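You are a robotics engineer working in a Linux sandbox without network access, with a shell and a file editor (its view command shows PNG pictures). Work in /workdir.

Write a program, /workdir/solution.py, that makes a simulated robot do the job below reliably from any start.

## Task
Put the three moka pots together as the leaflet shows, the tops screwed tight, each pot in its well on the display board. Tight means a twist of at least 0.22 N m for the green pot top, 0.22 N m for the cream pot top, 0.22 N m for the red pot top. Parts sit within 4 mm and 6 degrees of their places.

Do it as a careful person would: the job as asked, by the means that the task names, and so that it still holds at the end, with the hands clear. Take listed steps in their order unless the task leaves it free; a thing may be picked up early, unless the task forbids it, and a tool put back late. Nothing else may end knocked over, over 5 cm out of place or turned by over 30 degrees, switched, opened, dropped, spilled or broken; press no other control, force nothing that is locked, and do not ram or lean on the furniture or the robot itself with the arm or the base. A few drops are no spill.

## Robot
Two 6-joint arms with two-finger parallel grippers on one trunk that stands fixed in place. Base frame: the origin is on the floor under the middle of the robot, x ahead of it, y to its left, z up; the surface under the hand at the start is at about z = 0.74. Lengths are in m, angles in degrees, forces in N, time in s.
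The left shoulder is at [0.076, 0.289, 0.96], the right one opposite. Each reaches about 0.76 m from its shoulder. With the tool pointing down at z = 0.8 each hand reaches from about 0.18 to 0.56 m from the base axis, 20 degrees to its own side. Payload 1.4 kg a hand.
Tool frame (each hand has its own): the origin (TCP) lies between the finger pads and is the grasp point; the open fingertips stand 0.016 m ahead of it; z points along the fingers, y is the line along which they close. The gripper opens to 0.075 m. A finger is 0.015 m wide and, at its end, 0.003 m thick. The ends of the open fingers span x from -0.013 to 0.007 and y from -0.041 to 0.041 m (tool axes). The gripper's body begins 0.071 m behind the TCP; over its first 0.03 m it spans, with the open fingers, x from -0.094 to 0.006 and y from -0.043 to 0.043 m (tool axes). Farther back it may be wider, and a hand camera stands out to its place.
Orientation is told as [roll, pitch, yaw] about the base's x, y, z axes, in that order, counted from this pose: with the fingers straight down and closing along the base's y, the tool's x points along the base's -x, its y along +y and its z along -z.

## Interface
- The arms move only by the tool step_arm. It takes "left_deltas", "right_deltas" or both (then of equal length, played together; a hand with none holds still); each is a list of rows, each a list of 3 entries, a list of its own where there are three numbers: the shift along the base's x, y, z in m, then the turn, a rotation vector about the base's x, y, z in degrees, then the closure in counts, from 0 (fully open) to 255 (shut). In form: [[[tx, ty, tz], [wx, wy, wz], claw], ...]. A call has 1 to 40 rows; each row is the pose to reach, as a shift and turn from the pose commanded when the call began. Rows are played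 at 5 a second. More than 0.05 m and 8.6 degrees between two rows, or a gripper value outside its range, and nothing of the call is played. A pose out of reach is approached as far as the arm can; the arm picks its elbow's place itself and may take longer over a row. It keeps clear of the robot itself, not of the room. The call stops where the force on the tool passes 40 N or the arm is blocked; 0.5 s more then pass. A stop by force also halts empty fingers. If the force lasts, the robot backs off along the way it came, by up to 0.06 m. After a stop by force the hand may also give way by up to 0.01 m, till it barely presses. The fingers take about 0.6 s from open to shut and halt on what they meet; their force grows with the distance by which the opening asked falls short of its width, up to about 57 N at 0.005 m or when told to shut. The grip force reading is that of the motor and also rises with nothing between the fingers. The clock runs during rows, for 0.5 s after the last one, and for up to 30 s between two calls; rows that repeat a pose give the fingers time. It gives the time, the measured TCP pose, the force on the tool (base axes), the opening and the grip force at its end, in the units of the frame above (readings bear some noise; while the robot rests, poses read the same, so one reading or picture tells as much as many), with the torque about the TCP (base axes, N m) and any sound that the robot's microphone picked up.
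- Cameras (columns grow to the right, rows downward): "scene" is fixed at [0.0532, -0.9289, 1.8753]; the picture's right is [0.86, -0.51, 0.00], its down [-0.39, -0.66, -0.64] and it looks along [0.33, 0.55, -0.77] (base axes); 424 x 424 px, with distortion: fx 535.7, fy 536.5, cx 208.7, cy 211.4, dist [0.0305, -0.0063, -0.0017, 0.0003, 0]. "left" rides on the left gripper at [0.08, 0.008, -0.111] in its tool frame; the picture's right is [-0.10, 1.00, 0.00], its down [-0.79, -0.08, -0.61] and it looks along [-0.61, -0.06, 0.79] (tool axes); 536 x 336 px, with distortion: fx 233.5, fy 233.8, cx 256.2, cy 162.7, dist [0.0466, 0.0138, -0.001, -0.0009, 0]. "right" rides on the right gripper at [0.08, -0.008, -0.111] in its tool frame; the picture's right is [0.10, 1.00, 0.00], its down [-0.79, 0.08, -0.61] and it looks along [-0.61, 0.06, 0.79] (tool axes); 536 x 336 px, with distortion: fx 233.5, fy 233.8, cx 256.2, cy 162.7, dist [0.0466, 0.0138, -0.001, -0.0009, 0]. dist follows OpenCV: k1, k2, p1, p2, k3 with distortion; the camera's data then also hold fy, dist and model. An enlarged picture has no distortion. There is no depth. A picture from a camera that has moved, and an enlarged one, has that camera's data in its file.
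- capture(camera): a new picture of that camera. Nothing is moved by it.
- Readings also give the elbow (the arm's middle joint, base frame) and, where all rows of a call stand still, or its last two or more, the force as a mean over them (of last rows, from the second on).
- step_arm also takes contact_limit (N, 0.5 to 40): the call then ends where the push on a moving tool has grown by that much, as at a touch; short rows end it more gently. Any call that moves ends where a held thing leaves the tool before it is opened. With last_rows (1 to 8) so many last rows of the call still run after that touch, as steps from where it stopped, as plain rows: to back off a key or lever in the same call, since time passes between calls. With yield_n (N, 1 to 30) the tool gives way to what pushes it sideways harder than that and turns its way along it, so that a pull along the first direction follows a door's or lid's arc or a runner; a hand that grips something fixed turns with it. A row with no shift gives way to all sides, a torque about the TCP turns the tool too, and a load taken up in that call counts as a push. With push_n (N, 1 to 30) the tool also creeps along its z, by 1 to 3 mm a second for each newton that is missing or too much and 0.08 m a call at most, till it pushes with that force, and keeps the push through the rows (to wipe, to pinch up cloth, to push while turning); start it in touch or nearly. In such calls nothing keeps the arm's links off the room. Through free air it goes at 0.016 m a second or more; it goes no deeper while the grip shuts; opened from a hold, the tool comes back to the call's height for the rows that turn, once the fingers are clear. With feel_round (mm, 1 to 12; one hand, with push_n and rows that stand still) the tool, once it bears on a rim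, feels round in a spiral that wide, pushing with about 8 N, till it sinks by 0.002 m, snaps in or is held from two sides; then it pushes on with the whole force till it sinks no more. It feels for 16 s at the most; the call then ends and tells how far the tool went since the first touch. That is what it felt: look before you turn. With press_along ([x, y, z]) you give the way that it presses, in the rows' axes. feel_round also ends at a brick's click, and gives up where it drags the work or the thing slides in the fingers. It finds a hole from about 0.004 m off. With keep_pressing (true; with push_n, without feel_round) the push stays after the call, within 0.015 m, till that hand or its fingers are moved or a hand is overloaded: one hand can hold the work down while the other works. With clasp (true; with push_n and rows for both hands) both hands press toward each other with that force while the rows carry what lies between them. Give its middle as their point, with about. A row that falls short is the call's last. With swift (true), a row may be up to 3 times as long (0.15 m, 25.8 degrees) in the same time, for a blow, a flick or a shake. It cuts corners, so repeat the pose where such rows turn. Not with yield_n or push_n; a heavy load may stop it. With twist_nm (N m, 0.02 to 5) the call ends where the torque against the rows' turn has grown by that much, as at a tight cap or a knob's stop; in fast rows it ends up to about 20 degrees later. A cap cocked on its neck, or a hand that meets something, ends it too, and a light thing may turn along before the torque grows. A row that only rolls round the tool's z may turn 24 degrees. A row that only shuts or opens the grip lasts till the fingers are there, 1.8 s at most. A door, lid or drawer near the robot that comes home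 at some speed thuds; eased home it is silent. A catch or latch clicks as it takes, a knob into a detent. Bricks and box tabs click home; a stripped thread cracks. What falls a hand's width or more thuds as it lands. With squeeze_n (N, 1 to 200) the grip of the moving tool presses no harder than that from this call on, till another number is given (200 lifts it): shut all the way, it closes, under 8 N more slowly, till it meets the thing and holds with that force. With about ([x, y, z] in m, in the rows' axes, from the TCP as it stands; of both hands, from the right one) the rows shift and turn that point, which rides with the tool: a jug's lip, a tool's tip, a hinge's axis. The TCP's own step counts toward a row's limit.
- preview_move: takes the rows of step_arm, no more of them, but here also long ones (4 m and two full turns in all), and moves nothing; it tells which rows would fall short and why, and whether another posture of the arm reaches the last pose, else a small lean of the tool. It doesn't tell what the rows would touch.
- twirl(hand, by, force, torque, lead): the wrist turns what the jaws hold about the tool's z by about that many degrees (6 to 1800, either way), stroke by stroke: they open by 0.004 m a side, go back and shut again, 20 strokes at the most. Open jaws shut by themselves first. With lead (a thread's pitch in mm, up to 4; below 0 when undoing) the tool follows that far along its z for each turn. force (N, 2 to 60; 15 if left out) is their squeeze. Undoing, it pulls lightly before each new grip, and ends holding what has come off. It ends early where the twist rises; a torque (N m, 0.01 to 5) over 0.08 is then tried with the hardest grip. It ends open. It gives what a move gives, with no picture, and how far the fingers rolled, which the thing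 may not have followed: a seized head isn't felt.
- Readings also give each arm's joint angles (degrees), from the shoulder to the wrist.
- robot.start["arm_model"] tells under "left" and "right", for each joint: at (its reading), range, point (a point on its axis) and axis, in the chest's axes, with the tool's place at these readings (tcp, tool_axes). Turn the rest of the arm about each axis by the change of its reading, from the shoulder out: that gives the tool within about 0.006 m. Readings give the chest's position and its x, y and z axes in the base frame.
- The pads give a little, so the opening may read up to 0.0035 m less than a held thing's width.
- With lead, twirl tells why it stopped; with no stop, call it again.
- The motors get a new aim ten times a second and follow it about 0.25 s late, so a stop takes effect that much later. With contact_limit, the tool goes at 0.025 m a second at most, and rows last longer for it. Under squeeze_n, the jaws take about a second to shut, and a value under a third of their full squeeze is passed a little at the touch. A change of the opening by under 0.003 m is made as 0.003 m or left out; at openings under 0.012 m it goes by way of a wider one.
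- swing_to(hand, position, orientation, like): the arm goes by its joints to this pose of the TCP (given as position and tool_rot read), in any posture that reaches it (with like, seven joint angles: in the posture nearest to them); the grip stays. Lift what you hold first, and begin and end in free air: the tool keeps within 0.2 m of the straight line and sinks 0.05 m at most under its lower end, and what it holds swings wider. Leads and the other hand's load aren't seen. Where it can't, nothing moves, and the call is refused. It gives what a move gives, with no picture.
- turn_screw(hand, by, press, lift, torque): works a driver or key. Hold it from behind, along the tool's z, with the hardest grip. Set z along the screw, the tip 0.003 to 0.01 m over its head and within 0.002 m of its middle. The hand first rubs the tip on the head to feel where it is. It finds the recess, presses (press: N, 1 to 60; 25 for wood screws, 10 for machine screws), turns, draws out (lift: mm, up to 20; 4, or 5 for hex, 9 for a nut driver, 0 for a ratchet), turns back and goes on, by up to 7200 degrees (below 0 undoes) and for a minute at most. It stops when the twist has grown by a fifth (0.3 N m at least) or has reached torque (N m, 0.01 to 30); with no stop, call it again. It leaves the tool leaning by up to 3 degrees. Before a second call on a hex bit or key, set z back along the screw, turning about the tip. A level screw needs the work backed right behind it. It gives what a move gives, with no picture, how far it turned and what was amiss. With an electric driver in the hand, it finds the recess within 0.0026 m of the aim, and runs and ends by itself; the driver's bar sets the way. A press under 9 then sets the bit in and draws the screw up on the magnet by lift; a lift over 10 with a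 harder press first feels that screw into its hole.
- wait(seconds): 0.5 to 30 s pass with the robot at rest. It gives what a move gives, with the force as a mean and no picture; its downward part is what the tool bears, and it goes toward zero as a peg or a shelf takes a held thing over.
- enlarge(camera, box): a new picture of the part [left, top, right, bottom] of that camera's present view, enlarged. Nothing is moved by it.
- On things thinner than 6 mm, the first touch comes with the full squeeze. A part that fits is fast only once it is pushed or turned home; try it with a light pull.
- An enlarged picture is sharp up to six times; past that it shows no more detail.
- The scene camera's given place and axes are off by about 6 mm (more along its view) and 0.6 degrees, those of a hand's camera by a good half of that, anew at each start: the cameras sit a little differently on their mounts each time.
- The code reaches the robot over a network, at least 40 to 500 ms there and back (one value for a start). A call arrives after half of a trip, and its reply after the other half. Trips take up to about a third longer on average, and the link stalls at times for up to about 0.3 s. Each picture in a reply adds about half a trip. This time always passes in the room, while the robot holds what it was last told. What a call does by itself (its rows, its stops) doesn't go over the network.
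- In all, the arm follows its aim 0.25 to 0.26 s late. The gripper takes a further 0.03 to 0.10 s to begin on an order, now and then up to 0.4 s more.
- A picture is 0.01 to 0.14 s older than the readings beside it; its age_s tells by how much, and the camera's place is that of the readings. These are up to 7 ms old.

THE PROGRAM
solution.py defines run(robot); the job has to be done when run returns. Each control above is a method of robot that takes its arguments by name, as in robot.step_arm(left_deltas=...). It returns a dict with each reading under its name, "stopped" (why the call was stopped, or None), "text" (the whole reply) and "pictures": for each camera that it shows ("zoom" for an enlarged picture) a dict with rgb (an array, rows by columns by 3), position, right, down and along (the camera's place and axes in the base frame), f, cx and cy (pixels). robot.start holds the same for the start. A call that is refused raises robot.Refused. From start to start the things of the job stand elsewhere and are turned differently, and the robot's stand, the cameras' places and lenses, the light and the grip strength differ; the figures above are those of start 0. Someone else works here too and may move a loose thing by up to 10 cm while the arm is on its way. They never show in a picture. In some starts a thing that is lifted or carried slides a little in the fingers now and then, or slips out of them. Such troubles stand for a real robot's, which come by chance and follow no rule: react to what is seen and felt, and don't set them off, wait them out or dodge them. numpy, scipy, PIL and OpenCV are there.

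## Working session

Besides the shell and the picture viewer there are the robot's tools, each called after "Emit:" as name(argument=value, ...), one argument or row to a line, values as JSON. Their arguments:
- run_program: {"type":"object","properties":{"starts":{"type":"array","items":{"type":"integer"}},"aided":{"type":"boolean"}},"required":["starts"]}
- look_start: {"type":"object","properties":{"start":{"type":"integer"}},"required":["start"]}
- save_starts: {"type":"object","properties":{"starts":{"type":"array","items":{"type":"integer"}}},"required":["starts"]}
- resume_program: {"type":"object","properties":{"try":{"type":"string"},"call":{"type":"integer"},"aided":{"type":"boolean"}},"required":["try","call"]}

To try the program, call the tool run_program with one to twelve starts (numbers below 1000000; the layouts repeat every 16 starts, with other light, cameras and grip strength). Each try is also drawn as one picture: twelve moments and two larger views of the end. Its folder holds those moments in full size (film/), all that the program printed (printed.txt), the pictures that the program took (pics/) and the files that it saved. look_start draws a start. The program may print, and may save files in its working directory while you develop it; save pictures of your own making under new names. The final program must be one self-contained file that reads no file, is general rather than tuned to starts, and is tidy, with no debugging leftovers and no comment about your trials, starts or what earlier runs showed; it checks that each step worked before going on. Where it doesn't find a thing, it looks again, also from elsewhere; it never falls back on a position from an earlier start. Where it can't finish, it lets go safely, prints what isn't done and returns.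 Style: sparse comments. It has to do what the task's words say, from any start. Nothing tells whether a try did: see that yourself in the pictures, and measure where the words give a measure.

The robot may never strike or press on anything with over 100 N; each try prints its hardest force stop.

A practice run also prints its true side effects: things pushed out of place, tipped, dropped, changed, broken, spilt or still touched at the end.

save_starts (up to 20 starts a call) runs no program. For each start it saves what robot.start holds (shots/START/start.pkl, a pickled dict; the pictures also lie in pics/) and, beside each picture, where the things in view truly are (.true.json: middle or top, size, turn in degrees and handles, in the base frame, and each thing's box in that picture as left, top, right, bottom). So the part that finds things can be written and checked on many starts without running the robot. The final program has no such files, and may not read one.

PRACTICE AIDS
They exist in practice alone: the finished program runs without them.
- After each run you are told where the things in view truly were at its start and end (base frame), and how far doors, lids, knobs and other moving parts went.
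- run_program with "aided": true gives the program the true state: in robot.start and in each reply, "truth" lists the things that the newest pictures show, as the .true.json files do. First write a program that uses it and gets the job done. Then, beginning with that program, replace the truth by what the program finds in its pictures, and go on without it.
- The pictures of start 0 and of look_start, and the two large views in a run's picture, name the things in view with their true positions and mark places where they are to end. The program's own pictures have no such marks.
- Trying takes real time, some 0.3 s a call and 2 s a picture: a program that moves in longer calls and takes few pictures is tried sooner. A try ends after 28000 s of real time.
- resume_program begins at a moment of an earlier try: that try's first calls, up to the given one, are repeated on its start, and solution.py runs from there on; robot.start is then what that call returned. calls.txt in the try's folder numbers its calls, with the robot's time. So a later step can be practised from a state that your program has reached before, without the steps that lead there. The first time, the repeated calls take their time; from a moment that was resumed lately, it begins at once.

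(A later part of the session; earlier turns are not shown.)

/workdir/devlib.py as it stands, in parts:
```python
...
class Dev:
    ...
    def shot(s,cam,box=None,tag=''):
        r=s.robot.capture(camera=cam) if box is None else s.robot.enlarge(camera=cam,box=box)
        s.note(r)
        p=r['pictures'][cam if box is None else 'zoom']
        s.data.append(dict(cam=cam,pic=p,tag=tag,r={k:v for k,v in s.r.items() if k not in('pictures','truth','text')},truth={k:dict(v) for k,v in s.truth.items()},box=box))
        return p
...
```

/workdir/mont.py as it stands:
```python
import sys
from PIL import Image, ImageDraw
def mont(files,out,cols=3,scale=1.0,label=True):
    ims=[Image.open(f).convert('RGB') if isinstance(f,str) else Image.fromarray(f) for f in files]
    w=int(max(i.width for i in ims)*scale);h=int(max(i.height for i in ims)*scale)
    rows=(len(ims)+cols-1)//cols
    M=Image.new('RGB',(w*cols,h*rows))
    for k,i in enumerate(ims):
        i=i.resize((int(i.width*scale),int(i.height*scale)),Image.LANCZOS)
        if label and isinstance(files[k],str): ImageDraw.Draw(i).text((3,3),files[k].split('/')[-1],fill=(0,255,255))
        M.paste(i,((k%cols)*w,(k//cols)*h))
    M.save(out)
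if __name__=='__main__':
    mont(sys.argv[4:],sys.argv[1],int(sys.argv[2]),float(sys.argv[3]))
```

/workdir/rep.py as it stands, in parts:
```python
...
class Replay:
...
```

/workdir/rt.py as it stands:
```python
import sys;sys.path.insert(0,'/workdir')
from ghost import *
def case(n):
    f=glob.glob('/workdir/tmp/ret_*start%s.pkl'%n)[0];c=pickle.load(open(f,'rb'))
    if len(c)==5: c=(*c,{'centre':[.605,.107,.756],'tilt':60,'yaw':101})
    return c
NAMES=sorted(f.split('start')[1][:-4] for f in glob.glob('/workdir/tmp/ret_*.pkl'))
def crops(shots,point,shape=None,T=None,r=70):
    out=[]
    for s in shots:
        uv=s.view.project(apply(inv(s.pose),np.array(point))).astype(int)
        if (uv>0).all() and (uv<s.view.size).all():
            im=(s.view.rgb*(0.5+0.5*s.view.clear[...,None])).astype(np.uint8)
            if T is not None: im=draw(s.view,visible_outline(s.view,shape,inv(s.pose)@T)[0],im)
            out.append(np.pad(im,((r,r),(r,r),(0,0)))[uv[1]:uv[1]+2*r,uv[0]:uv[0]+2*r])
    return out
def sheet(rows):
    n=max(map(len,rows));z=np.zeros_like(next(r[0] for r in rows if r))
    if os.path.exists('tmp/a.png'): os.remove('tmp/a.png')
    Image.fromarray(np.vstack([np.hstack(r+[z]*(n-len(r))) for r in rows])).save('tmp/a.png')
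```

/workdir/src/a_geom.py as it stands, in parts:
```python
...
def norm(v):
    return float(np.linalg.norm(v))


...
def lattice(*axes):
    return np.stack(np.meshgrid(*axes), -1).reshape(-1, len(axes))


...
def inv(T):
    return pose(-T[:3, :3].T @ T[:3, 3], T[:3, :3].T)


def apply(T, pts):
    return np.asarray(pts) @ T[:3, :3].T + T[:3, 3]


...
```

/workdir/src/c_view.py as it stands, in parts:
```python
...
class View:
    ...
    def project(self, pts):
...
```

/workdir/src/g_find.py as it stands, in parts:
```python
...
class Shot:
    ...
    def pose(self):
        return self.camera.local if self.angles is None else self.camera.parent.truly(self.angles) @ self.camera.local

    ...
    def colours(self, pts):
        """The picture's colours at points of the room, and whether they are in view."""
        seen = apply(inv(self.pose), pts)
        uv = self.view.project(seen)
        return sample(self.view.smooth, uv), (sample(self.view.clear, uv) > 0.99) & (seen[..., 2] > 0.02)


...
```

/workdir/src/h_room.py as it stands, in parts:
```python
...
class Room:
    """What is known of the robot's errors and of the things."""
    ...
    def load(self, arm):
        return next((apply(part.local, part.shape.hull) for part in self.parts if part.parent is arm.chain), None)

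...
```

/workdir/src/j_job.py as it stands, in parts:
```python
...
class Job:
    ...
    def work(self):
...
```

Emit:
run_program(
  starts=[141,145,146,147,148,149],
)

```text
start 141: the program ran to its end; ended at 977 s after 603 calls; force stops 0; side effects: none; picture: runs/036_start141/film.png
truly, at the start (base frame, m): beech display board middle [0.304, -0.13, 0.749], turned -92.0 degrees; small boiler middle [0.555, 0.16, 0.766], turned 80.0 degrees; small coffee funnel middle [0.516, -0.172, 0.768], turned -95.0 degrees; small filter plate middle [0.455, -0.007, 0.762], turned -95.0 degrees; green pot lid middle [0.309, -0.518, 0.754], turned -84.0 degrees; medium boiler middle [0.302, 0.351, 0.77], turned 175.0 degrees; medium coffee funnel middle [0.568, -0.015, 0.766], turned 95.0 degrees; medium filter plate middle [0.448, -0.087, 0.762], turned -95.0 degrees; cream pot lid middle [0.3, 0.158, 0.754], turned 82.0 degrees; large boiler middle [0.43, 0.16, 0.774], turned 80.0 degrees; large coffee funnel middle [0.522, -0.093, 0.776], turned -95.0 degrees; large filter plate middle [0.442, -0.167, 0.762], turned -95.0 degrees; red pot lid middle [0.46, 0.355, 0.754], turned 143.0 degrees; green pot top middle [0.509, -0.321, 0.773], turned 10.0 degrees; cream pot top middle [0.291, -0.391, 0.777], turned 7.0 degrees; red pot top middle [0.558, -0.452, 0.781], turned -26.0 degrees
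truly, at the end (base frame, m): beech display board middle [0.302, -0.13, 0.749], turned -92.0 degrees; small boiler middle [0.311, 0.003, 0.778], turned -72.0 degrees; green pot lid middle [0.311, 0.003, 0.869], turned 9.0 degrees; medium boiler middle [0.308, -0.127, 0.782], turned 76.0 degrees; cream pot lid middle [0.309, -0.126, 0.885], turned 54.0 degrees; large boiler middle [0.301, -0.26, 0.786], turned -30.0 degrees; red pot lid middle [0.302, -0.259, 0.901], turned 69.0 degrees; green pot top middle [0.311, -0.008, 0.827], turned -92.0 degrees; cream pot top middle [0.308, -0.137, 0.839], turned -90.0 degrees; red pot top middle [0.301, -0.271, 0.851], turned -94.0 degrees
all three pots are put together

start 145: the program ran to its end; ended at 1021 s after 628 calls; force stops 0; side effects: none; picture: runs/036_start145/film.png
truly, at the start (base frame, m): beech display board middle [0.323, -0.068, 0.749], turned -92.0 degrees; small boiler middle [0.308, 0.346, 0.766], turned -130.0 degrees; small coffee funnel middle [0.57, -0.132, 0.768], turned -81.0 degrees; small filter plate middle [0.473, 0.015, 0.762], turned -81.0 degrees; green pot lid middle [0.293, -0.462, 0.754], turned 10.0 degrees; medium boiler middle [0.521, 0.142, 0.77], turned 164.0 degrees; medium coffee funnel middle [0.573, 0.027, 0.766], turned -81.0 degrees; medium filter plate middle [0.485, -0.064, 0.762], turned -81.0 degrees; cream pot lid middle [0.326, 0.207, 0.754], turned 99.0 degrees; large boiler middle [0.644, 0.191, 0.774], turned 92.0 degrees; large coffee funnel middle [0.558, -0.053, 0.776], turned -81.0 degrees; large filter plate middle [0.497, -0.143, 0.762], turned -81.0 degrees; red pot lid middle [0.548, 0.307, 0.754], turned 36.0 degrees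; green pot top middle [0.561, -0.25, 0.773], turned -7.0 degrees; cream pot top middle [0.313, -0.339, 0.777], turned 9.0 degrees; red pot top middle [0.518, -0.401, 0.781], turned -128.0 degrees
truly, at the end (base frame, m): beech display board middle [0.322, -0.068, 0.749], turned -92.0 degrees; small boiler middle [0.331, 0.066, 0.778], turned 68.0 degrees; green pot lid middle [0.331, 0.065, 0.869], turned -9.0 degrees; medium boiler middle [0.328, -0.062, 0.782], turned -1.0 degrees; cream pot lid middle [0.329, -0.063, 0.885], turned 65.0 degrees; large boiler middle [0.323, -0.199, 0.786], turned 81.0 degrees; red pot lid middle [0.323, -0.2, 0.901], turned -28.0 degrees; green pot top middle [0.331, 0.055, 0.827], turned -90.0 degrees; cream pot top middle [0.328, -0.073, 0.839], turned -93.0 degrees; red pot top middle [0.323, -0.21, 0.851], turned -91.0 degrees
medium plate: stopped in row 8 (right hand): the held thing left the tool; the commanded pose is now the measured one
all three pots are put together

start 146: the program ran to its end; ended at 1129 s after 671 calls; force stops 0; side effects: none; picture: runs/036_start146/film.png
truly, at the start (base frame, m): beech display board middle [0.275, -0.024, 0.749], turned -97.0 degrees; small boiler middle [0.52, 0.265, 0.766], turned -147.0 degrees; small coffee funnel middle [0.532, -0.128, 0.762], turned -98.0 degrees; small filter plate middle [0.411, 0.06, 0.762], turned -90.0 degrees; green pot lid middle [0.323, -0.436, 0.754], turned 123.0 degrees; medium boiler middle [0.241, 0.288, 0.77], turned 76.0 degrees; medium coffee funnel middle [0.519, 0.06, 0.766], turned -94.0 degrees; medium filter plate middle [0.411, -0.02, 0.762], turned -90.0 degrees; cream pot lid middle [0.22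, 0.428, 0.754], turned 100.0 degrees; large boiler middle [0.372, 0.302, 0.774], turned -81.0 degrees; large coffee funnel middle [0.485, -0.02, 0.776], turned -90.0 degrees; large filter plate middle [0.411, -0.1, 0.762], turned -90.0 degrees; red pot lid middle [0.354, 0.427, 0.754], turned -122.0 degrees; green pot top middle [0.435, -0.24, 0.773], turned -4.0 degrees; cream pot top middle [0.264, -0.3, 0.777], turned 34.0 degrees; red pot top middle [0.526, -0.374, 0.781], turned -99.0 degrees
truly, at the end (base frame, m): beech display board middle [0.274, -0.025, 0.749], turned -97.0 degrees; small boiler middle [0.295, 0.108, 0.778], turned 61.0 degrees; green pot lid middle [0.296, 0.107, 0.869], turned -148.0 degrees; medium boiler middle [0.28, -0.019, 0.782], turned -74.0 degrees; cream pot lid middle [0.281, -0.019, 0.885], turned -34.0 degrees; large boiler middle [0.262, -0.156, 0.786], turned -163.0 degrees; red pot lid middle [0.262, -0.155, 0.901], turned 148.0 degrees; green pot top middle [0.293, 0.097, 0.827], turned -98.0 degrees; cream pot top middle [0.278, -0.03, 0.839], turned -100.0 degrees; red pot top middle [0.26, -0.166, 0.851], turned -98.0 degrees
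large boiler: the large boiler is not where it was
all three pots are put together

start 147: the program ran to its end; ended at 1072 s after 628 calls; force stops 0; side effects: none; picture: runs/036_start147/film.png
truly, at the start (base frame, m): beech display board middle [0.358, -0.087, 0.749], turned -92.0 degrees; small boiler middle [0.502, 0.079, 0.766], turned -117.0 degrees; small coffee funnel middle [0.576, -0.196, 0.768], turned -87.0 degrees; small filter plate middle [0.494, -0.04, 0.762], turned -87.0 degrees; green pot lid middle [0.33, -0.544, 0.754], turned 102.0 degrees; medium boiler middle [0.335, 0.179, 0.77], turned -117.0 degrees; medium coffee funnel middle [0.604, 0.072, 0.766], turned -59.0 degrees; medium filter plate middle [0.498, -0.12, 0.762], turned -87.0 degrees; cream pot lid middle [0.339, 0.326, 0.754], turned 18.0 degrees; large boiler middle [0.49, 0.205, 0.774], turned -99.0 degrees; large coffee funnel middle [0.572, -0.117, 0.776], turned -87.0 degrees; large filter plate middle [0.502, -0.2, 0.762], turned -87.0 degrees; red pot lid middle [0.722, 0.218, 0.754], turned 93.0 degrees; green pot top middle [0.541, -0.306, 0.773], turned 0.0 degrees; cream pot top middle [0.445, -0.466, 0.777], turned -79.0 degrees; red pot top middle [0.627, -0.415, 0.781], turned -33.0 degrees
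truly, at the end (base frame, m): beech display board middle [0.357, -0.087, 0.749], turned -92.0 degrees; small boiler middle [0.368, 0.048, 0.778], turned 11.0 degrees; green pot lid middle [0.368, 0.049, 0.869], turned 82.0 degrees; medium boiler middle [0.363, -0.083, 0.782], turned -77.0 degrees; cream pot lid middle [0.363, -0.083, 0.885], turned -29.0 degrees; large boiler middle [0.357, -0.218, 0.786], turned 160.0 degrees; red pot lid middle [0.357, -0.218, 0.901], turned 40.0 degrees; green pot top middle [0.367, 0.038, 0.827], turned -92.0 degrees; cream pot top middle [0.362, -0.094, 0.839], turned -93.0 degrees; red pot top middle [0.356, -0.229, 0.851], turned -91.0 degrees
all three pots are put together

start 148: the program ran to its end; ended at 1009 s after 635 calls; force stops 0; side effects: none; picture: runs/036_start148/film.png
truly, at the start (base frame, m): beech display board middle [0.304, -0.147, 0.749], turned -91.0 degrees; small boiler middle [0.521, 0.077, 0.766], turned -86.0 degrees; small coffee funnel middle [0.536, -0.191, 0.768], turned -92.0 degrees; small filter plate middle [0.467, -0.029, 0.762], turned -92.0 degrees; green pot lid middle [0.396, -0.614, 0.754], turned -80.0 degrees; medium boiler middle [0.298, 0.131, 0.77], turned -48.0 degrees; medium coffee funnel middle [0.541, -0.031, 0.772], turned -92.0 degrees; medium filter plate middle [0.464, -0.108, 0.762], turned -92.0 degrees; cream pot lid middle [0.305, 0.3, 0.754], turned -180.0 degrees; large boiler middle [0.421, 0.189, 0.774], turned -88.0 degrees; large coffee funnel middle [0.538, -0.111, 0.776], turned -92.0 degrees; large filter plate middle [0.462, -0.188, 0.762], turned -92.0 degrees; red pot lid middle [0.472, 0.332, 0.754], turned 97.0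 degrees; green pot top middle [0.462, -0.324, 0.773], turned -32.0 degrees; cream pot top middle [0.316, -0.439, 0.777], turned 168.0 degrees; red pot top middle [0.536, -0.493, 0.781], turned -71.0 degrees
truly, at the end (base frame, m): beech display board middle [0.303, -0.148, 0.749], turned -91.0 degrees; small boiler middle [0.312, -0.014, 0.778], turned -171.0 degrees; green pot lid middle [0.313, -0.014, 0.869], turned 12.0 degrees; medium boiler middle [0.308, -0.142, 0.782], turned -118.0 degrees; cream pot lid middle [0.308, -0.142, 0.885], turned 79.0 degrees; large boiler middle [0.304, -0.279, 0.786], turned -153.0 degrees; red pot lid middle [0.305, -0.279, 0.901], turned 46.0 degrees; green pot top middle [0.312, -0.025, 0.827], turned -90.0 degrees; cream pot top middle [0.307, -0.152, 0.839], turned -93.0 degrees; red pot top middle [0.305, -0.29, 0.851], turned -89.0 degrees
all three pots are put together

start 149: the program ran to its end; ended at 1524 s after 929 calls; force stops 0; side effects: none; picture: runs/036_start149/film.png
truly, at the start (base frame, m): beech display board middle [0.335, -0.11, 0.749], turned -85.0 degrees; small boiler middle [0.465, 0.115, 0.766], turned -94.0 degrees; small coffee funnel middle [0.562, -0.204, 0.762], turned -66.0 degrees; small filter plate middle [0.461, -0.04, 0.762], turned -90.0 degrees; green pot lid middle [0.283, -0.395, 0.754], turned -14.0 degrees; medium boiler middle [0.306, 0.158, 0.77], turned -88.0 degrees; medium coffee funnel middle [0.562, -0.096, 0.766], turned -107.0 degrees; medium filter plate middle [0.461, -0.12, 0.762], turned -90.0 degrees; cream pot lid middle [0.301, 0.278, 0.754], turned -52.0 degrees; large boiler middle [0.432, 0.234, 0.774], turned 164.0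 degrees; large coffee funnel middle [0.575, 0.161, 0.77], turned 96.0 degrees; large filter plate middle [0.461, -0.2, 0.762], turned -90.0 degrees; red pot lid middle [0.574, 0.328, 0.754], turned 96.0 degrees; green pot top middle [0.535, -0.319, 0.773], turned -51.0 degrees; cream pot top middle [0.401, -0.441, 0.777], turned 65.0 degrees; red pot top middle [0.547, -0.458, 0.781], turned -94.0 degrees
truly, at the end (base frame, m): beech display board middle [0.333, -0.11, 0.749], turned -85.0 degrees; small boiler middle [0.328, 0.025, 0.778], turned 153.0 degrees; green pot lid middle [0.283, -0.395, 0.754], turned -14.0 degrees; medium boiler middle [0.339, -0.104, 0.782], turned 74.0 degrees; cream pot lid middle [0.339, -0.103, 0.885], turned -83.0 degrees; large boiler middle [0.35, -0.24, 0.786], turned 126.0 degrees; red pot lid middle [0.35, -0.241, 0.901], turned 33.0 degrees; green pot top middle [0.328, 0.014, 0.83], turned -91.0 degrees; cream pot top middle [0.34, -0.114, 0.839], turned -83.0 degrees; red pot top middle [0.351, -0.251, 0.851], turned -83.0 degrees
small plate: stopped in row 5 (right hand): the held thing left the tool; the commanded pose is now the measured one
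green top: the green top did not screw down
green top: the green top did not screw down
green top: the green top did not screw down
green top: the green top did not screw down
cream lid: the cream lid is not where it was
green top: the green top did not screw down
green top: the green top did not screw down
not done: green top, green lid
```

```bash
cd /workdir; grep -n "small plate\|TROUBLE\|scores\|EVENT" runs/036_start149/log.txt | cut -c1-200 | head -60; grep -n "TURN green" -A14 runs/036_start149/log.txt | cut -c1-220 | head -40
```

```text
134:#223 p75 t302 PICK small plate right tilt 0 yaw -58 cost 11
135:#227 p76 t309   see 0.72 1.00 small plate [470.5 -44.6 758.1] tilt 0.0 
136:#230 p77 t312   see 0.78 1.00 small plate [470.5 -44.5 758.1] tilt 0.0 
141:#235 p77 t321 EVENT {'stopped': 'stopped in row 5 (right hand): the held thing left the tool; the commanded pose is now the measured one', 'stopped in row 5 (right hand)': 'the held thing left the
142:#235 p77 t321 TROUBLE in play stopped in row 5 (right hand): the held thing left the tool; the commanded pose is now the measured one
145:#254 p85 t340 retrieve True small plate [419.6 -13.4 742.9] tilt 1.0
146:#254 p85 t340 scores
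147:#254 p85 t340 PICK small plate right tilt 0 yaw 9 cost 7
148:#257 p86 t358   see 0.81 0.87 small plate [419.6 -13.5 742.9] tilt 1.1 
149:#260 p87 t361   see 0.64 0.80 small plate [419.5 -13.5 742.8] tilt 1.4 
154:#266 p88 t369   see 0.69 0.82 small plate [414.1 -45.4 893.8] tilt 6.2 slid [-0.8 -0.  -1.3 -0.7 -6.1]
156:#268 p89 t371   see 0.71 0.82 small plate [ 339.    23.3  850.1] tilt 3.4 slid [-0.   0.1 -2.7 -0.6 -8.9]
157:#271 p90 t373   see 0.67 0.85 small plate [ 336.6   20.8  818. ] tilt 0.4 slid [ 0.4  0.1 -3.1 -0.1 -8.8]
160:#276 p91 t378   see 0.70 1.00 small plate [ 337.6   20.3  805.7] tilt 1.7 
161:#276 p91 t378  NOT SEATED small plate [-1.  -0.4  3.1] 1.6 base small funnel [ 338.2   21.   761.3] tilt 0.1
162:#279 p92 t381   see 0.77 0.64 small plate [ 337.3   19.8  805.5] tilt 1.7 
163:#279 p92 t381  NOT SEATED small plate [-1.5 -0.5  2.9] 1.7 base small funnel [ 338.2   21.   761.3] tilt 0.1
164:#279 p92 t381 PICK small plate left tilt 0 yaw -45 cost 1
165:#282 p93 t391   see 0.73 1.00 small plate [ 337.4   20.7  804.2] tilt 1.9 
166:#285 p94 t394   see 0.65 1.00 small plate [ 337.3   20.6  804.4] tilt 0.9 
171:#291 p95 t402   see 0.71 0.83 small plate [268.9 -52.  896.9] tilt 1.0 slid [ 0.4 -0.6 -0.7 -0.8 -0.4]
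173:#293 p96 t403   see 0.55 0.82 small plate [ 338.5   21.3  866.3] tilt 0.5 slid [ 0.6 -0.7 -1.1 -0.8 -0.8]
174:#296 p97 t406   see 0.66 0.85 small plate [ 339.7   19.2  820.2] tilt 0.8 slid [ 1.  -0.7 -1.4 -0.6 -1.3]
177:#301 p98 t410   see 0.64 1.00 small plate [ 337.2   22.7  804.7] tilt 2.3 
178:#301 p98 t410  seated small plate [ 0.4  2.1  2.2] 2.3 base small funnel [ 338.2   21.1  761.3] tilt 0.2
179:#301 p98 t410  seated small plate [ 0.4  2.1  2.2] 2.3 base small funnel [ 338.2   21.1  761.3] tilt 0.2
273:#522 p130 t819   see 0.73 1.00 small plate [ 336.7   21.3  802.3] tilt 1.1 
302:#598 p140 t953 TROUBLE in turn the green top did not screw down
317:#630 p144 t1008 TROUBLE in turn the green top did not screw down
338:#685 p150 t1108 TROUBLE in turn the green top did not screw down
359:#740 p156 t1207 TROUBLE in turn the green top did not screw down
381:#770 p164 t1248 TROUBLE in look the cream lid is not where it was
385:#793 p172 t1275 scores
422:#871 p184 t1418 TROUBLE in turn the green top did not screw down
443:#926 p190 t1517 TROUBLE in turn the green top did not screw down
281:#534 p133 t831 TURN green top
282-#538 p134 t841   see 0.63 0.91 green top [ 336.1   20.9  800. ] tilt 0.2 yaw -1 
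283-#541 p135 t844   see 0.75 0.85 green top [ 336.4   20.9  800. ] tilt 0.2 yaw -1 
284-#542 p135 t846   creep miss [ 0.6 -0.  -0.4] l lag [ 1.8 -1.8  2.2] 0.1 F [ 0.  -0.9  2.8] Tz 0.02 gap 21.0
285-#543 p135 t847   creep miss [-0.8  0.7  0.5] l lag [ 1.  -1.1  2.7] 0.1 F [ 0.9 -1.2  1.5] Tz -0.03 gap 21.0
286-#544 p135 t853   hold 2.3 l lag [ 1.1 -1.5  2.9] 0.1 F [ 2.  -3.3  4.2] Tz -0.03 gap 38.4
287-#552 p135 t863  stroke 55 200 0.00 0.07/1.1/5 0.07/1.1/11 0.02/0.8/17 0.04/1.0/18 0.07/0.8/23 0.01/1.0/24 0.11/0.8/-2 0.04/0.5/-0 press 15 boiler yaw before None
288-#554 p136 t869   see 0.69 0.66 green top [ 336.4   19.7  799.1] tilt 0.4 yaw 159 
289-#556 p136 t876   hold 2.3 l lag [ 1.  -0.7  0.4] 0.0 F [-4.   3.7 -1.1] Tz 0.02 gap 38.4
290-#564 p136 t887  stroke 55 200 0.03 0.07/1.0/22 0.03/1.1/24 0.07/1.0/22 0.09/0.8/23 0.03/0.6/22 0.01/0.9/23 0.03/0.9/-3 0.01/0.5/0 press 17 boiler yaw before None
291-#566 p137 t893   see 0.65 0.66 green top [ 336.5   19.8  798. ] tilt 0.5 yaw -42 
292-#568 p137 t900   hold 2.1 l lag [ 1.1 -1.   0.5] 0.1 F [ 3.6 -3.3  1.8] Tz 0.01 gap 38.1
293-#576 p137 t911  stroke 55 200 0.31 0.23/1.9/24 0.43/3.3/24 0.38/2.5/23 0.41/2.5/24 0.41/2.6/26 0.32/2.5/24 0.05/0.9/-3 0.07/0.7/0 press 17 boiler yaw before None
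294-#578 p138 t917   see 0.61 0.65 green top [ 337.9   20.2  797.7] tilt 0.5 yaw 118 
295-#580 p138 t924   hold 2.6 l lag [ 1.6 -1.1  1.7] 0.0 F [-0.7  0.7  0.6] Tz 0.05 gap 38.6
--
305:#600 p140 t955 TURN green top
306-#602 p141 t956   see 0.62 0.95 green top [ 337.   21.  798.] tilt 0.2 yaw -89 
307-#605 p142 t959   see 0.74 0.87 green top [ 337.2   20.8  797.9] tilt 0.3 yaw -89 
308-#606 p142 t962   creep miss [-0.5  0.8 -1.1] l lag [ 1.  -0.1  2.1] 0.2 F [-0.8 -0.1  2.4] Tz 0.01 gap 21.0
309-#607 p142 t963   creep miss [ 0.7 -0.5  0.2] l lag [ 1.7 -0.5  2.3] 0.1 F [-0.8  0.7  1.3] Tz -0.02 gap 21.0
310-#608 p142 t968   hold 0.9 l lag [ 1.9 -0.4  2.4] 0.1 F [-3.8  3.7  0. ] Tz 0.01 gap 37.0
311-#616 p142 t980  stroke 55 200 0.30 0.05/1.0/2 0.24/2.0/12 0.31/2.3/19 0.36/2.5/19 0.28/2.2/22 0.30/2.3/24 0.05/0.8/-3 0.01/0.3/-1 press 16 boiler yaw before None
312-#618 p143 t986   see 0.65 0.67 green top [ 336.8   20.6  797.1] tilt 0.5 yaw 71 
313-#620 p143 t992   hold 2.6 l lag [ 0.8 -0.2  1.5] 0.1 F [-3.1  2.6 -0.6] Tz 0.00 gap 38.6
314-#627 p143 t1002  stroke 55 158 0.27 0.44/2.2/25 0.35/2.5/21 0.35/2.8/22 0.34/2.9/24 0.31/2.7/25 0.04/0.9/-2 0.06/0.5/-0 press 16 boiler yaw before None
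315-#630 p144 t1008   see 0.63 0.92 green top [ 337.2   20.2  797.3] tilt 0.4 yaw -86 
316-#630 p144 t1008  NOT SEATED green top [ 0.4 -0.4  3.4] 0.3 base small boiler [ 337.5   20.8  752. ] tilt 0.2 yaw -101
317-#630 p144 t1008 TROUBLE in turn the green top did not screw down
318-#630 p144 t1008 RECOVER
319-#632 p144 t1011  seated green top [ 0.4 -0.4  0. ] 0.3 base small boiler [ 337.5   20.8  752. ] tilt 0.2 yaw -101
320:#632 p144 t1011 TURN green top
321-#634 p145 t1012   see 0.63 0.95 green top [ 337.3   20.2  797.3] tilt 0.2 yaw -85 
322-#637 p146 t1014   see 0.69 0.87 green top [ 336.9   19.7  797.3] tilt 0.2 yaw -85 
323-#638 p146 t1017   creep miss [-0.9 -0.2 -0.6] l lag [ 1.4 -1.4  2.3] 0.1 F [ 0.5 -0.3  2.8] Tz 0.01 gap 21.0
324-#639 p146 t1018   creep miss [-0.2 -0.1  0.6] l lag [ 1.3 -1.5  2.9] 0.1 F [-0.3  0.7  1.2] Tz -0.02 gap 21.0
325-#640 p146 t1023   hold 1.4 l lag [ 1.6 -1.5  1.6] 0.2 F [ 0.5  0.5  2.4] Tz 0.00 gap 37.5
326-#648 p146 t1034  stroke 55 200 0.21 0.05/0.8/2 0.22/1.7/10 0.21/2.0/16 0.23/2.1/20 0.31/2.1/22 0.13/2.0/24 0.07/0.8/-3 0.01/0.4/-1 press 17 boiler yaw before None
327-#650 p147 t1040   see 0.64 0.64 green top [ 337.6   20.4  797.1] tilt 0.4 yaw 75 
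328-#652 p147 t1047   hold 1.4 l lag [ 1.8 -1.6  0.9] 0.1 F [ 0.5  0.2  0.4] Tz 0.02 gap 37.5
```

```bash
cd /workdir && cat pics.py; python pics.py 1 036_start149 77 87 90 91 98 130
```

```text
import sys,glob,os
from mont import mont
fs=[]
for a in sys.argv[2:]:
    if 'start' in a: files=sorted([f for f in glob.glob(f'/workdir/runs/{a}/pics/*.png') if not os.path.basename(f).startswith('000_')],key=lambda f:int(os.path.basename(f).split('_')[0]))
    else: fs.append(files[int(a)-1])
if os.path.exists('tmp/a.png'): os.remove('tmp/a.png')
mont(fs,'tmp/a.png',min(len(fs),3),float(sys.argv[1]))
```

View /workdir/tmp/a.png

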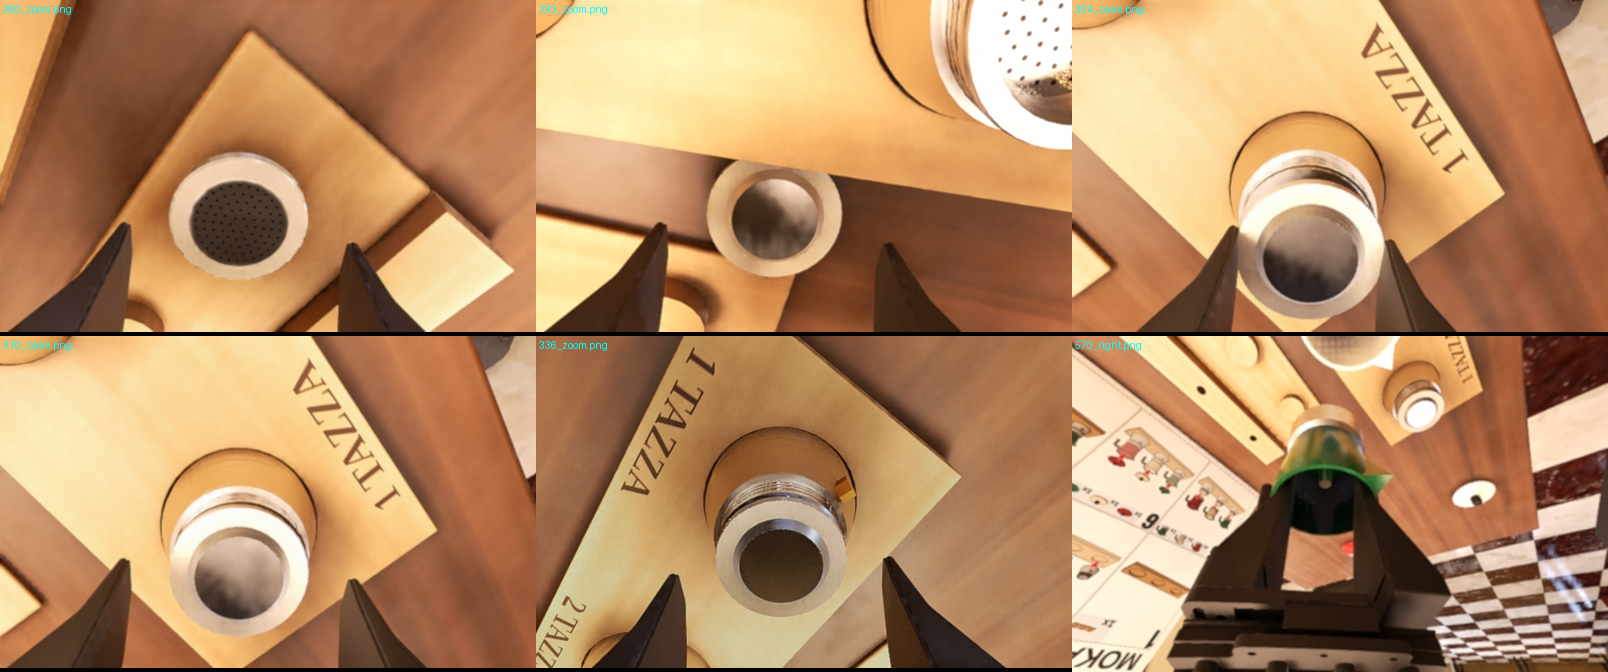

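```bash
cd /workdir && grep -H "left the tool\|slipped" runs/0[2-3]*/printed.txt | sed 's/runs.//; s/.printed.txt//; s/stopped in row.*//' ; ls -d runs/02[1-9]* runs/03* | wc -l; grep -H "retrieve" runs/0[2-3]*/log.txt | sed 's/runs.//; s/.log.txt:#[0-9]*//; s/| err.*tilt/true/' | grep -v funnel | cut -c1-120
```

```text
020_start39:small plate: the small plate slipped
022_start43:large funnel: 
023_start53:medium boiler: 
025_start67:small boiler: 
026_start70:red lid: 
028_start100:large funnel: 
028_start101:green lid: 
029_start103:medium boiler: 
030_start118:medium boiler: 
032_start130:small boiler: 
033_start132:large boiler: 
033_start132:cream lid: 
034_start139:red lid: 
036_start145:medium plate: 
036_start149:small plate: 
86
020_start32 p205 t1371 retrieve True green top [ 613.6 -402.7  740.4] tilt 0.3 yaw -0 true 0 yaw -27
020_start32 p214 t1440 retrieve False green top [ 198.9   55.3  734.5] tilt 10.3 yaw 84 true 87 yaw 50
020_start32 p363 t2426 retrieve False green top [ 198.6   55.3  734.7] tilt 10.3 yaw 84 true 87 yaw 50
020_start32 p392 t2536 retrieve False green top [ 198.6   55.5  734.7] tilt 10.3 yaw 84 true 87 yaw 50
020_start32 p421 t2642 retrieve False green top [ 198.6   55.5  734.7] tilt 10.3 yaw 84 true 87 yaw 50
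020_start35 p155 t887 retrieve False cream top [ 227.8 -479.4  737.9] tilt 1.9 yaw -102 true 87 yaw -155
020_start35 p189 t973 retrieve False cream top [ 227.8 -479.3  737.8] tilt 1.9 yaw -102 true 87 yaw -155
020_start35 p228 t1102 retrieve False green top [ 207.   196.5  728.4] tilt 9.0 yaw 72 true 87 yaw -23
020_start35 p262 t1197 retrieve False green top [ 206.3  196.3  728.6] tilt 8.9 yaw 72 true 87 yaw -23
020_start35 p356 t1690 retrieve False cream top [ 227.8 -479.4  737.8] tilt 1.9 yaw -102 true 87 yaw -155
020_start35 p390 t1785 retrieve False cream top [ 227.8 -479.4  737.9] tilt 1.9 yaw -102 true 87 yaw -155
020_start35 p424 t1873 retrieve False cream top [ 227.8 -479.4  737.9] tilt 1.9 yaw -102 true 87 yaw -155
020_start35 p458 t1972 retrieve False green top [ 206.4  196.1  728.4] tilt 8.9 yaw 72 true 87 yaw -23
020_start35 p492 t2071 retrieve False green top [ 206.5  196.1  728.4] tilt 8.9 yaw 72 true 87 yaw -23
020_start35 p526 t2169 retrieve False green top [ 206.5  196.2  728.3] tilt 8.9 yaw 72 true 87 yaw -23
020_start39 p37 t127 retrieve True medium boiler [ 297.   246.3  738.3] tilt 0.2 yaw 0 true 0 yaw 149
020_start39 p118 t484 retrieve False small plate [ 165.7  421.   740. ] tilt 0.0 true 0 yaw 70
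022_start44 p88 t411 retrieve True red top [ 576.1 -351.8  738.8] tilt 0.2 yaw -59 true 0 yaw -59
023_start49 p32 t108 retrieve True large boiler [ 715.4  176.3  739.6] tilt 1.2 yaw -0 true 0 yaw 91
023_start53 p34 t144 retrieve True medium boiler [ 364.7  123.3  738.8] tilt 0.3 yaw -0 true 0 yaw -95
023_start53 p110 t747 retrieve True cream top [ 467.  -459.7  738.9] tilt 0.4 yaw 62 true 0 yaw 62
023_start54 p37 t158 retrieve True medium boiler [ 272.7  172.7  737.5] tilt 0.3 yaw -0 true 0 yaw -34
025_start64 p35 t128 retrieve False large boiler [ 616.4    1.7  740. ] tilt 0.0 yaw -0 true 41 yaw 67
025_start64 p68 t249 retrieve False large boiler [ 616.4    1.7  740. ] tilt 0.0 yaw -0 true 41 yaw 67
025_start64 p103 t385 retrieve True medium boiler [ 387.1   96.7  739.6] tilt 0.2 yaw 0 true 0 yaw -156
025_start64 p113 t439 retrieve False medium boiler [ 382.3   47.   740. ] tilt 0.0 yaw -0 true 25 yaw -163
025_start64 p148 t586 retrieve True small boiler [ 494.3   66.6  739.2] tilt 0.2 yaw 0 true 0 yaw -30
025_start64 p228 t982 retrieve True large boiler [ 604.5    7.3  738.9] tilt 0.6 yaw -0 true 0 yaw 72
025_start64 p242 t1044 retrieve False medium boiler [ 382.3   47.   740. ] tilt 0.0 yaw -0 true 25 yaw -163
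025_start64 p321 t1411 retrieve True large plate [ 482.6 -246.5  759.3] tilt 0.4 true 0 yaw -88
025_start65 p31 t111 retrieve True large boiler [ 603.4  153.3  738.2] tilt 1.2 yaw -0 true 0 yaw 92
025_start65 p47 t184 retrieve True medium boiler [ 438.1   81.4  743.4] tilt 3.5 yaw -0 true 6 yaw 153
025_start65 p59 t254 retrieve True small boiler [ 250.8  383.5  738.8] tilt 0.2 yaw -0 true 0 yaw -132
025_start65 p65 t283 retrieve True small boiler [ 272.9  319.6  738.5] tilt 0.4 yaw 0 true 0 yaw -132
025_start65 p129 t610 retrieve True large plate [ 409.3 -161.5  740.6] tilt 0.2 true 0 yaw -81
025_start65 p145 t694 retrieve True medium plate [435.5 -64.2 744.6] tilt 3.6 true 11 yaw -94
025_start65 p161 t785 retrieve True small plate [ 465.4   20.7  758.5] tilt 0.8 true 0 yaw -81
025_start66 p37 t121 retrieve True large boiler [255.7 -13.7 753.9] tilt 0.5 yaw -0 true 16 yaw -79
025_start66 p47 t195 retrieve False large boiler [267.1 -26.5 735.6] tilt 9.7 yaw 2 true 16 yaw -79
025_start66 p84 t346 retrieve True medium boiler [ 223.   296.6  739.2] tilt 0.4 yaw -0 true 0 yaw 77
025_start66 p166 t739 retrieve True small boiler [ 437.4  214.2  738.7] tilt 0.1 yaw -0 true 0 yaw -153
025_start66 p180 t799 retrieve False large boiler [267.1 -29.3 735.6] tilt 9.7 yaw 2 true 18 yaw -103
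025_start67 p34 t143 retrieve True large boiler [380.7 -63.8 758.7] tilt 0.0 yaw 0 true 0 yaw -90
025_start67 p50 t240 retrieve True medium boiler [ 344.8  160.3  739.4] tilt 0.2 yaw 0 true 0 yaw -118
025_start67 p66 t340 retrieve True small boiler [ 439.6  249.7  773.3] tilt 101.7 yaw -146 true 102 yaw 89
025_start67 p76 t421 retrieve True small boiler [ 359.7  270.1  772.4] tilt 102.3 yaw -136 true 102 yaw -37
025_start67 p87 t514 retrieve True small boiler [ 383.8  219.1  738.9] tilt 0.3 yaw 0 true 0 yaw -78
025_start67 p151 t948 retrieve True large plate [ 516.9 -281.   737.2] tilt 0.2 true 8 yaw -84
025_start67 p163 t1036 retrieve True medium plate [ 487.9 -106.1  758.6] tilt 0.6 true 0 yaw -88
025_start67 p179 t1133 retrieve True small plate [439.1  -3.6 745.2] tilt 0.7 true 26 yaw -90
025_start68 p35 t131 retrieve True large boiler [355.9 -35.7 758.6] tilt 0.1 yaw 0 true 0 yaw -86
025_start68 p51 t215 retrieve True medium boiler [ 275.1  137.9  739.6] tilt 0.2 yaw 0 true 0 yaw -47
025_start68 p67 t315 retrieve True small boiler [ 411.9   54.5  739.1] tilt 0.3 yaw 0 true 0 yaw -92
025_start68 p125 t668 retrieve True large plate [473.6 -19.5 745.7] tilt 0.6 true 4 yaw -91
025_start68 p135 t729 retrieve True large plate [ 409.6 -210.4  741.6] tilt 2.5 true 4 yaw -91
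025_start68 p150 t802 retrieve True medium plate [415.6 -96.8 742.1] tilt 4.3 true 173 yaw 4
025_start68 p160 t857 retrieve True medium plate [404.3 -98.7 738.5] tilt 1.3 true 180 yaw 3
025_start69 p30 t138 retrieve True large boiler [ 379.    97.   798.4] tilt 101.7 yaw 74 true 28 yaw 162
025_start69 p39 t209 retrieve True large boiler [ 388.2  130.   751.2] tilt 0.9 yaw -0 true 28 yaw 162
025_start69 p55 t329 retrieve True medium boiler [ 283.   138.8  739.1] tilt 0.4 yaw 0 true 0 yaw -90
025_start69 p71 t428 retrieve True small boiler [ 410.3   73.7  739. ] tilt 0.4 yaw 0 true 0 yaw -93
025_start69 p141 t885 retrieve True large plate [ 446.2 -206.4  757.4] tilt 0.7 true 0 yaw -90
025_start69 p157 t984 retrieve True medium plate [ 452.9 -129.4  758. ] tilt 0.7 true 0 yaw -84
025_start69 p173 t1075 retrieve True small plate [408.8 -28.5 742.3] tilt 1.6 true 172 yaw -111
026_start70 p35 t122 retrieve True large boiler [ 419.2 -113.2  761.5] tilt 3.0 yaw -0 true 5 yaw 80
026_start70 p51 t196 retrieve True medium boiler [ 347.4    9.   758.5] tilt 0.1 yaw -0 true 0 yaw -31
026_start70 p67 t272 retrieve True small boiler [ 427.6  126.7  739.3] tilt 0.2 yaw 0 true 0 yaw 127
026_start70 p122 t537 retrieve True red top [ 420.8 -461.   739.1] tilt 0.5 yaw 12 true 0 yaw 11
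026_start70 p141 t718 retrieve True cream top [ 317.8 -415.9  740.4] tilt 0.6 yaw 11 true 0 yaw 9
026_start70 p162 t950 retrieve True green top [ 521.4 -325.8  739.1] tilt 0.5 yaw -35 true 0 yaw -35
026_start70 p181 t1134 retrieve True red lid [ 469.5  302.8  739.8] tilt 0.6 true 0 yaw -66
026_start70 p189 t1173 retrieve True cream lid [ 347.8  309.6  741.8] tilt 0.3 true 0 yaw 3
026_start70 p201 t1236 retrieve True green lid [ 323.2 -340.2  739.5] tilt 0.5 true 0 yaw -68
026_start70 p211 t1282 retrieve True red lid [ 471.9  305.   740. ] tilt 0.4 true 0 yaw -67
026_start71 p34 t127 retrieve True large boiler [ 423.5  247.7  740. ] tilt 0.1 yaw -0 true 0 yaw 101
026_start71 p50 t213 retrieve True medium boiler [ 339.8  286.3  739. ] tilt 0.2 yaw 0 true 0 yaw 150
026_start71 p66 t305 retrieve True small boiler [ 394.4  136.5  739.2] tilt 0.3 yaw 0 true 0 yaw -70
026_start71 p118 t631 retrieve True red top [ 355.1 -237.5  739.4] tilt 0.2 yaw 5 true 0 yaw 5
026_start71 p137 t858 retrieve True cream top [ 318.4 -356.5  740.5] tilt 0.2 yaw -171 true 0 yaw -171
026_start71 p161 t1123 retrieve False green top [ 336.9 -194.5  740. ] tilt 0.0 yaw -0 true 87 yaw -118
026_start71 p197 t1265 retrieve False green top [ 336.9 -194.5  740. ] tilt 0.0 yaw -0 true 87 yaw -118
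026_start71 p233 t1409 retrieve False green top [ 336.9 -194.5  740. ] tilt 0.0 yaw -0 true 87 yaw -118
026_start71 p267 t1565 retrieve True red lid [ 430.4  424.7  740. ] tilt 0.2 true 0 yaw 72
026_start71 p279 t1639 retrieve True cream lid [ 295.1  404.9  740.5] tilt 0.2 true 0 yaw 118
026_start71 p293 t1702 retrieve False green top [ 336.9 -194.5  740. ] tilt 0.0 yaw -0 true 87 yaw -118
026_start72 p35 t116 retrieve True large boiler [ 349.9  159.4  754.3] tilt 22.3 yaw 15 true 23 yaw -104
026_start72 p51 t213 retrieve True medium boiler [ 257.8  189.6  753.4] tilt 22.1 yaw 90 true 26 yaw -94
026_start72 p63 t300 retrieve True small boiler [ 345.7  329.8  739.3] tilt 0.2 yaw 0 true 0 yaw 55
026_start72 p111 t545 retrieve False red top [ 435.  -322.2  740. ] tilt 0.0 yaw -0 true 87 yaw -101
026_start72 p146 t684 retrieve True cream top [ 281.7 -233.3  739.1] tilt 0.1 yaw 11 true 0 yaw 10
026_start72 p171 t943 retrieve True green top [361.9 -29.1 754.5] tilt 17.2 yaw 14 true 17 yaw 13
026_start72 p177 t1015 retrieve False red top [ 435.  -322.2  740. ] tilt 0.0 yaw -0 true 87 yaw -101
026_start72 p206 t1123 retrieve False red top [ 435.  -322.2  740. ] tilt 0.0 yaw -0 true 87 yaw -101
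026_start72 p254 t1428 retrieve True cream lid [ 260.4  268.7  740.5] tilt 0.4 true 0 yaw 18
026_start72 p266 t1496 retrieve True green lid [ 280.6 -431.2  739.8] tilt 0.2 true 0 yaw 164
026_start72 p276 t1535 retrieve False red top [ 435.  -322.2  740. ] tilt 0.0 yaw -0 true 87 yaw -101
026_start73 p33 t132 retrieve True large boiler [ 322.9   97.   752.6] tilt 19.4 yaw -0 true 19 yaw 152
026_start73 p49 t242 retrieve True medium boiler [ 298.1  245.7  758.3] tilt 0.2 yaw 0 true 0 yaw -178
026_start73 p61 t318 retrieve True small boiler [ 483.2  204.9  773.3] tilt 102.1 yaw 164 true 102 yaw -116
026_start73 p112 t658 retrieve True red top [ 348.6 -321.7  739.9] tilt 0.1 yaw 140 true 0 yaw 140
026_start73 p136 t905 retrieve True cream top [ 253.6 -260.3  740.1] tilt 0.1 yaw 4 true 0 yaw 4
026_start73 p159 t1158 retrieve True green top [345.6 -37.2 739.6] tilt 0.0 yaw -1 true 0 yaw -1
026_start73 p183 t1424 retrieve True red lid [ 375.1  172.5  741.2] tilt 0.1 true 0 yaw -22
026_start73 p195 t1501 retrieve True cream lid [ 222.7  376.1  741.9] tilt 0.5 true 0 yaw -76
026_start73 p207 t1568 retrieve True green lid [ 240.1 -454.   740.6] tilt 0.4 true 0 yaw 4
026_start74 p36 t138 retrieve True large boiler [ 289.1  102.5  739.6] tilt 0.1 yaw 0 true 0 yaw 113
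026_start74 p52 t237 retrieve True medium boiler [412.2 -47.  752.5] tilt 21.4 yaw 165 true 21 yaw 121
026_start74 p68 t358 retrieve True small boiler [371.3 -73.4 755.5] tilt 32.5 yaw 1 true 31 yaw 152
026_start74 p94 t558 retrieve True small boiler [ 345.5 -270.2  758.7] tilt 0.1 yaw -0 true 0 yaw -169
026_start74 p104 t617 retrieve True small boiler [ 340.4 -271.   758.7] tilt 0.1 yaw -0 true 0 yaw -170
026_start74 p153 t935 retrieve True medium plate [468.5 -78.2 750.8] tilt 13.5 true 14 yaw -95
026_start74 p161 t996 retrieve True small boiler [ 337.1 -272.4  758.5] tilt 0.4 yaw 0 true 0 yaw -171
026_start75 p34 t116 retrieve True large boiler [406.2 -36.1 752.7] tilt 18.9 yaw 1 true 24 yaw -102
026_start75 p50 t207 retrieve True medium boiler [ 373.1  204.7  739.3] tilt 0.2 yaw 0 true 0 yaw -83
026_start75 p62 t268 retrieve True small boiler [ 409.5  160.1  739.3] tilt 0.3 yaw 0 true 0 yaw -8
026_start75 p76 t324 retrieve True medium boiler [ 417.4  281.9  739.1] tilt 0.2 yaw 0 true 0 yaw -83
026_start75 p124 t591 retrieve False red top [ 490.  -301.6  740. ] tilt 0.0 yaw -0 true 10 yaw -7
026_start75 p154 t716 retrieve True cream top [ 327.7 -326.6  738.8] tilt 0.1 yaw 80 true 0 yaw 79
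026_start75 p173 t933 retrieve False red top [ 490.  -301.6  740. ] tilt 0.0 yaw -0 true 43 yaw -36
026_start75 p201 t1038 retrieve False red top [ 490.  -301.6  740. ] tilt 0.0 yaw -0 true 43 yaw -38
026_start75 p235 t1194 retrieve False red top [ 490.  -301.6  740. ] tilt 0.0 yaw -0 true 43 yaw -39
029_start103 p38 t160 retrieve True medium boiler [ 346.2  277.4  738.6] tilt 0.1 yaw 0 true 0 yaw 149
032_start126 p35 t128 retrieve True medium boiler [ 408.5  461.4  739.7] tilt 0.3 yaw -0
032_start130 p41 t166 retrieve True medium boiler [ 333.8  227.2  739.7] tilt 0.2 yaw -0
032_start130 p58 t257 retrieve True small boiler [ 296.6   89.5  751.8] tilt 0.4 yaw -0
033_start132 p36 t123 retrieve True large boiler [ 424.5  200.2  738.8] tilt 0.1 yaw 0
033_start132 p137 t1049 retrieve True red lid [ 439.8  377.4  740.5] tilt 0.2
033_start132 p149 t1120 retrieve True cream lid [ 315.1  306.7  742. ] tilt 0.6
036_start145 p82 t350 retrieve True medium plate [402.8 -91.4 740.7] tilt 0.9
036_start146 p29 t95 retrieve True large boiler [ 429.3  279.7  738.2] tilt 0.2 yaw 0
036_start149 p85 t340 retrieve True small plate [419.6 -13.4 742.9] tilt 1.0
036_start149 p172 t1275 retrieve True cream lid [ 315.8  200.3  742. ] tilt 0.6
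```

```bash
cd /workdir && cat > t38.py <<'EOF'
import sys;sys.path.insert(0,'/workdir')
from rep import *
import off
def holes(shot,plate,n):
    face=lattice(*[np.linspace(-0.008,0.008,48)]*2,plate.shape.height).reshape(48,48,3)
    tone=np.log(shot.colours(apply(plate.pose,face))[0].mean(2)+n)
    return np.percentile(ndimage.black_tophat(tone,7),98)
L=Room.learn;out=[];ims=[]
def learn(room,shots,*a,**k):
    r=L(room,shots,*a,**k);s=shots[0]
    if len(shots)==1 and s.view.focal[0]>400:
        for t,si in r.items():
            if t.shape.kind=='plate' and si.credible and si.share>.7 and norm(t.at-s.pose[:3,3])<.19:
                out.append('p%d%s %.2f/%.2f'%(R.p,'h'*t.held,holes(s,t,10),holes(s,t,30)))
                if t.held:
                    u=s.view.project(apply(inv(s.pose),t.at)).astype(int);ims.append(np.pad(s.view.rgb,((80,80),(80,80),(0,0)))[u[1]:u[1]+160,u[0]:u[0]+160])
    return r
Room.learn=learn
for d in sys.argv[2:]:
    R=Replay(d,105);R.swing_to=lambda **k:R.last;out.clear()
    try: off.Job(R).work()
    except End: pass
    print(d,*out,flush=True)
pickle.dump(ims,open('tmp/ims%s.pkl'%sys.argv[1],'wb'))
EOF
export OMP_NUM_THREADS=1; (python t38.py 0 036_start149 036_start145 036_start146 036_start147 > tmp/o0 2>&1 & python t38.py 1 036_start148 036_start141 033_start131 032_start127 > tmp/o1 2>&1; wait); cat tmp/o0 tmp/o1 | grep start; python -c "
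from rt import *
I=sum((pickle.load(open('tmp/ims%d.pkl'%k,'rb')) for k in (0,1)),[]);sheet([I[k:k+9] for k in range(0,len(I),9)])"
```

```text
036_start149 p65 0.44/0.35 p68h 0.48/0.34 p69 0.47/0.34 p71 0.34/0.25 p71 0.23/0.20 p74h 0.36/0.27 p75 0.33/0.25 p77 0.26/0.19 p87 0.08/0.06 p90h 0.09/0.07 p91 0.09/0.07 p94 0.05/0.03 p97h 0.05/0.03 p98 0.05/0.03
036_start145 p68 0.58/0.42 p71h 0.59/0.42 p72 0.54/0.38 p74 0.39/0.28 p84 0.38/0.27 p87h 0.43/0.31 p88 0.39/0.28 p90 0.54/0.43 p93h 0.58/0.42 p94 0.54/0.40
036_start146 p70 0.53/0.40 p73h 0.60/0.42 p74 0.56/0.40 p76 0.37/0.27 p79h 0.39/0.28 p80 0.38/0.28 p82 0.20/0.15 p85h 0.23/0.17 p86 0.21/0.16
036_start147 p67 0.69/0.50 p70h 0.74/0.47 p71 0.71/0.50 p73 0.52/0.42 p76h 0.55/0.34 p77 0.55/0.38 p79 0.44/0.33 p82h 0.46/0.34 p83 0.44/0.33
036_start148 p64 0.62/0.45 p67h 0.72/0.48 p68 0.62/0.44 p70 0.44/0.35 p73h 0.51/0.35 p74 0.44/0.32 p76 0.37/0.30 p79h 0.40/0.29 p80 0.36/0.27
036_start141 p60 0.42/0.32 p64 0.44/0.31 p66 0.30/0.23 p70 0.30/0.22 p72 0.24/0.19 p75h 0.28/0.21 p76 0.25/0.19
033_start131 p64 0.77/0.55 p67h 0.88/0.57 p68 0.86/0.59 p70 0.65/0.51 p73h 0.68/0.44 p74 0.68/0.48 p76 0.51/0.41 p79h 0.54/0.39 p80 0.54/0.40
032_start127 p64 0.64/0.40 p68 0.65/0.43 p70 0.54/0.44 p73h 0.59/0.38 p74 0.53/0.36 p76 0.45/0.32 p79h 0.50/0.34 p80 0.46/0.33
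```

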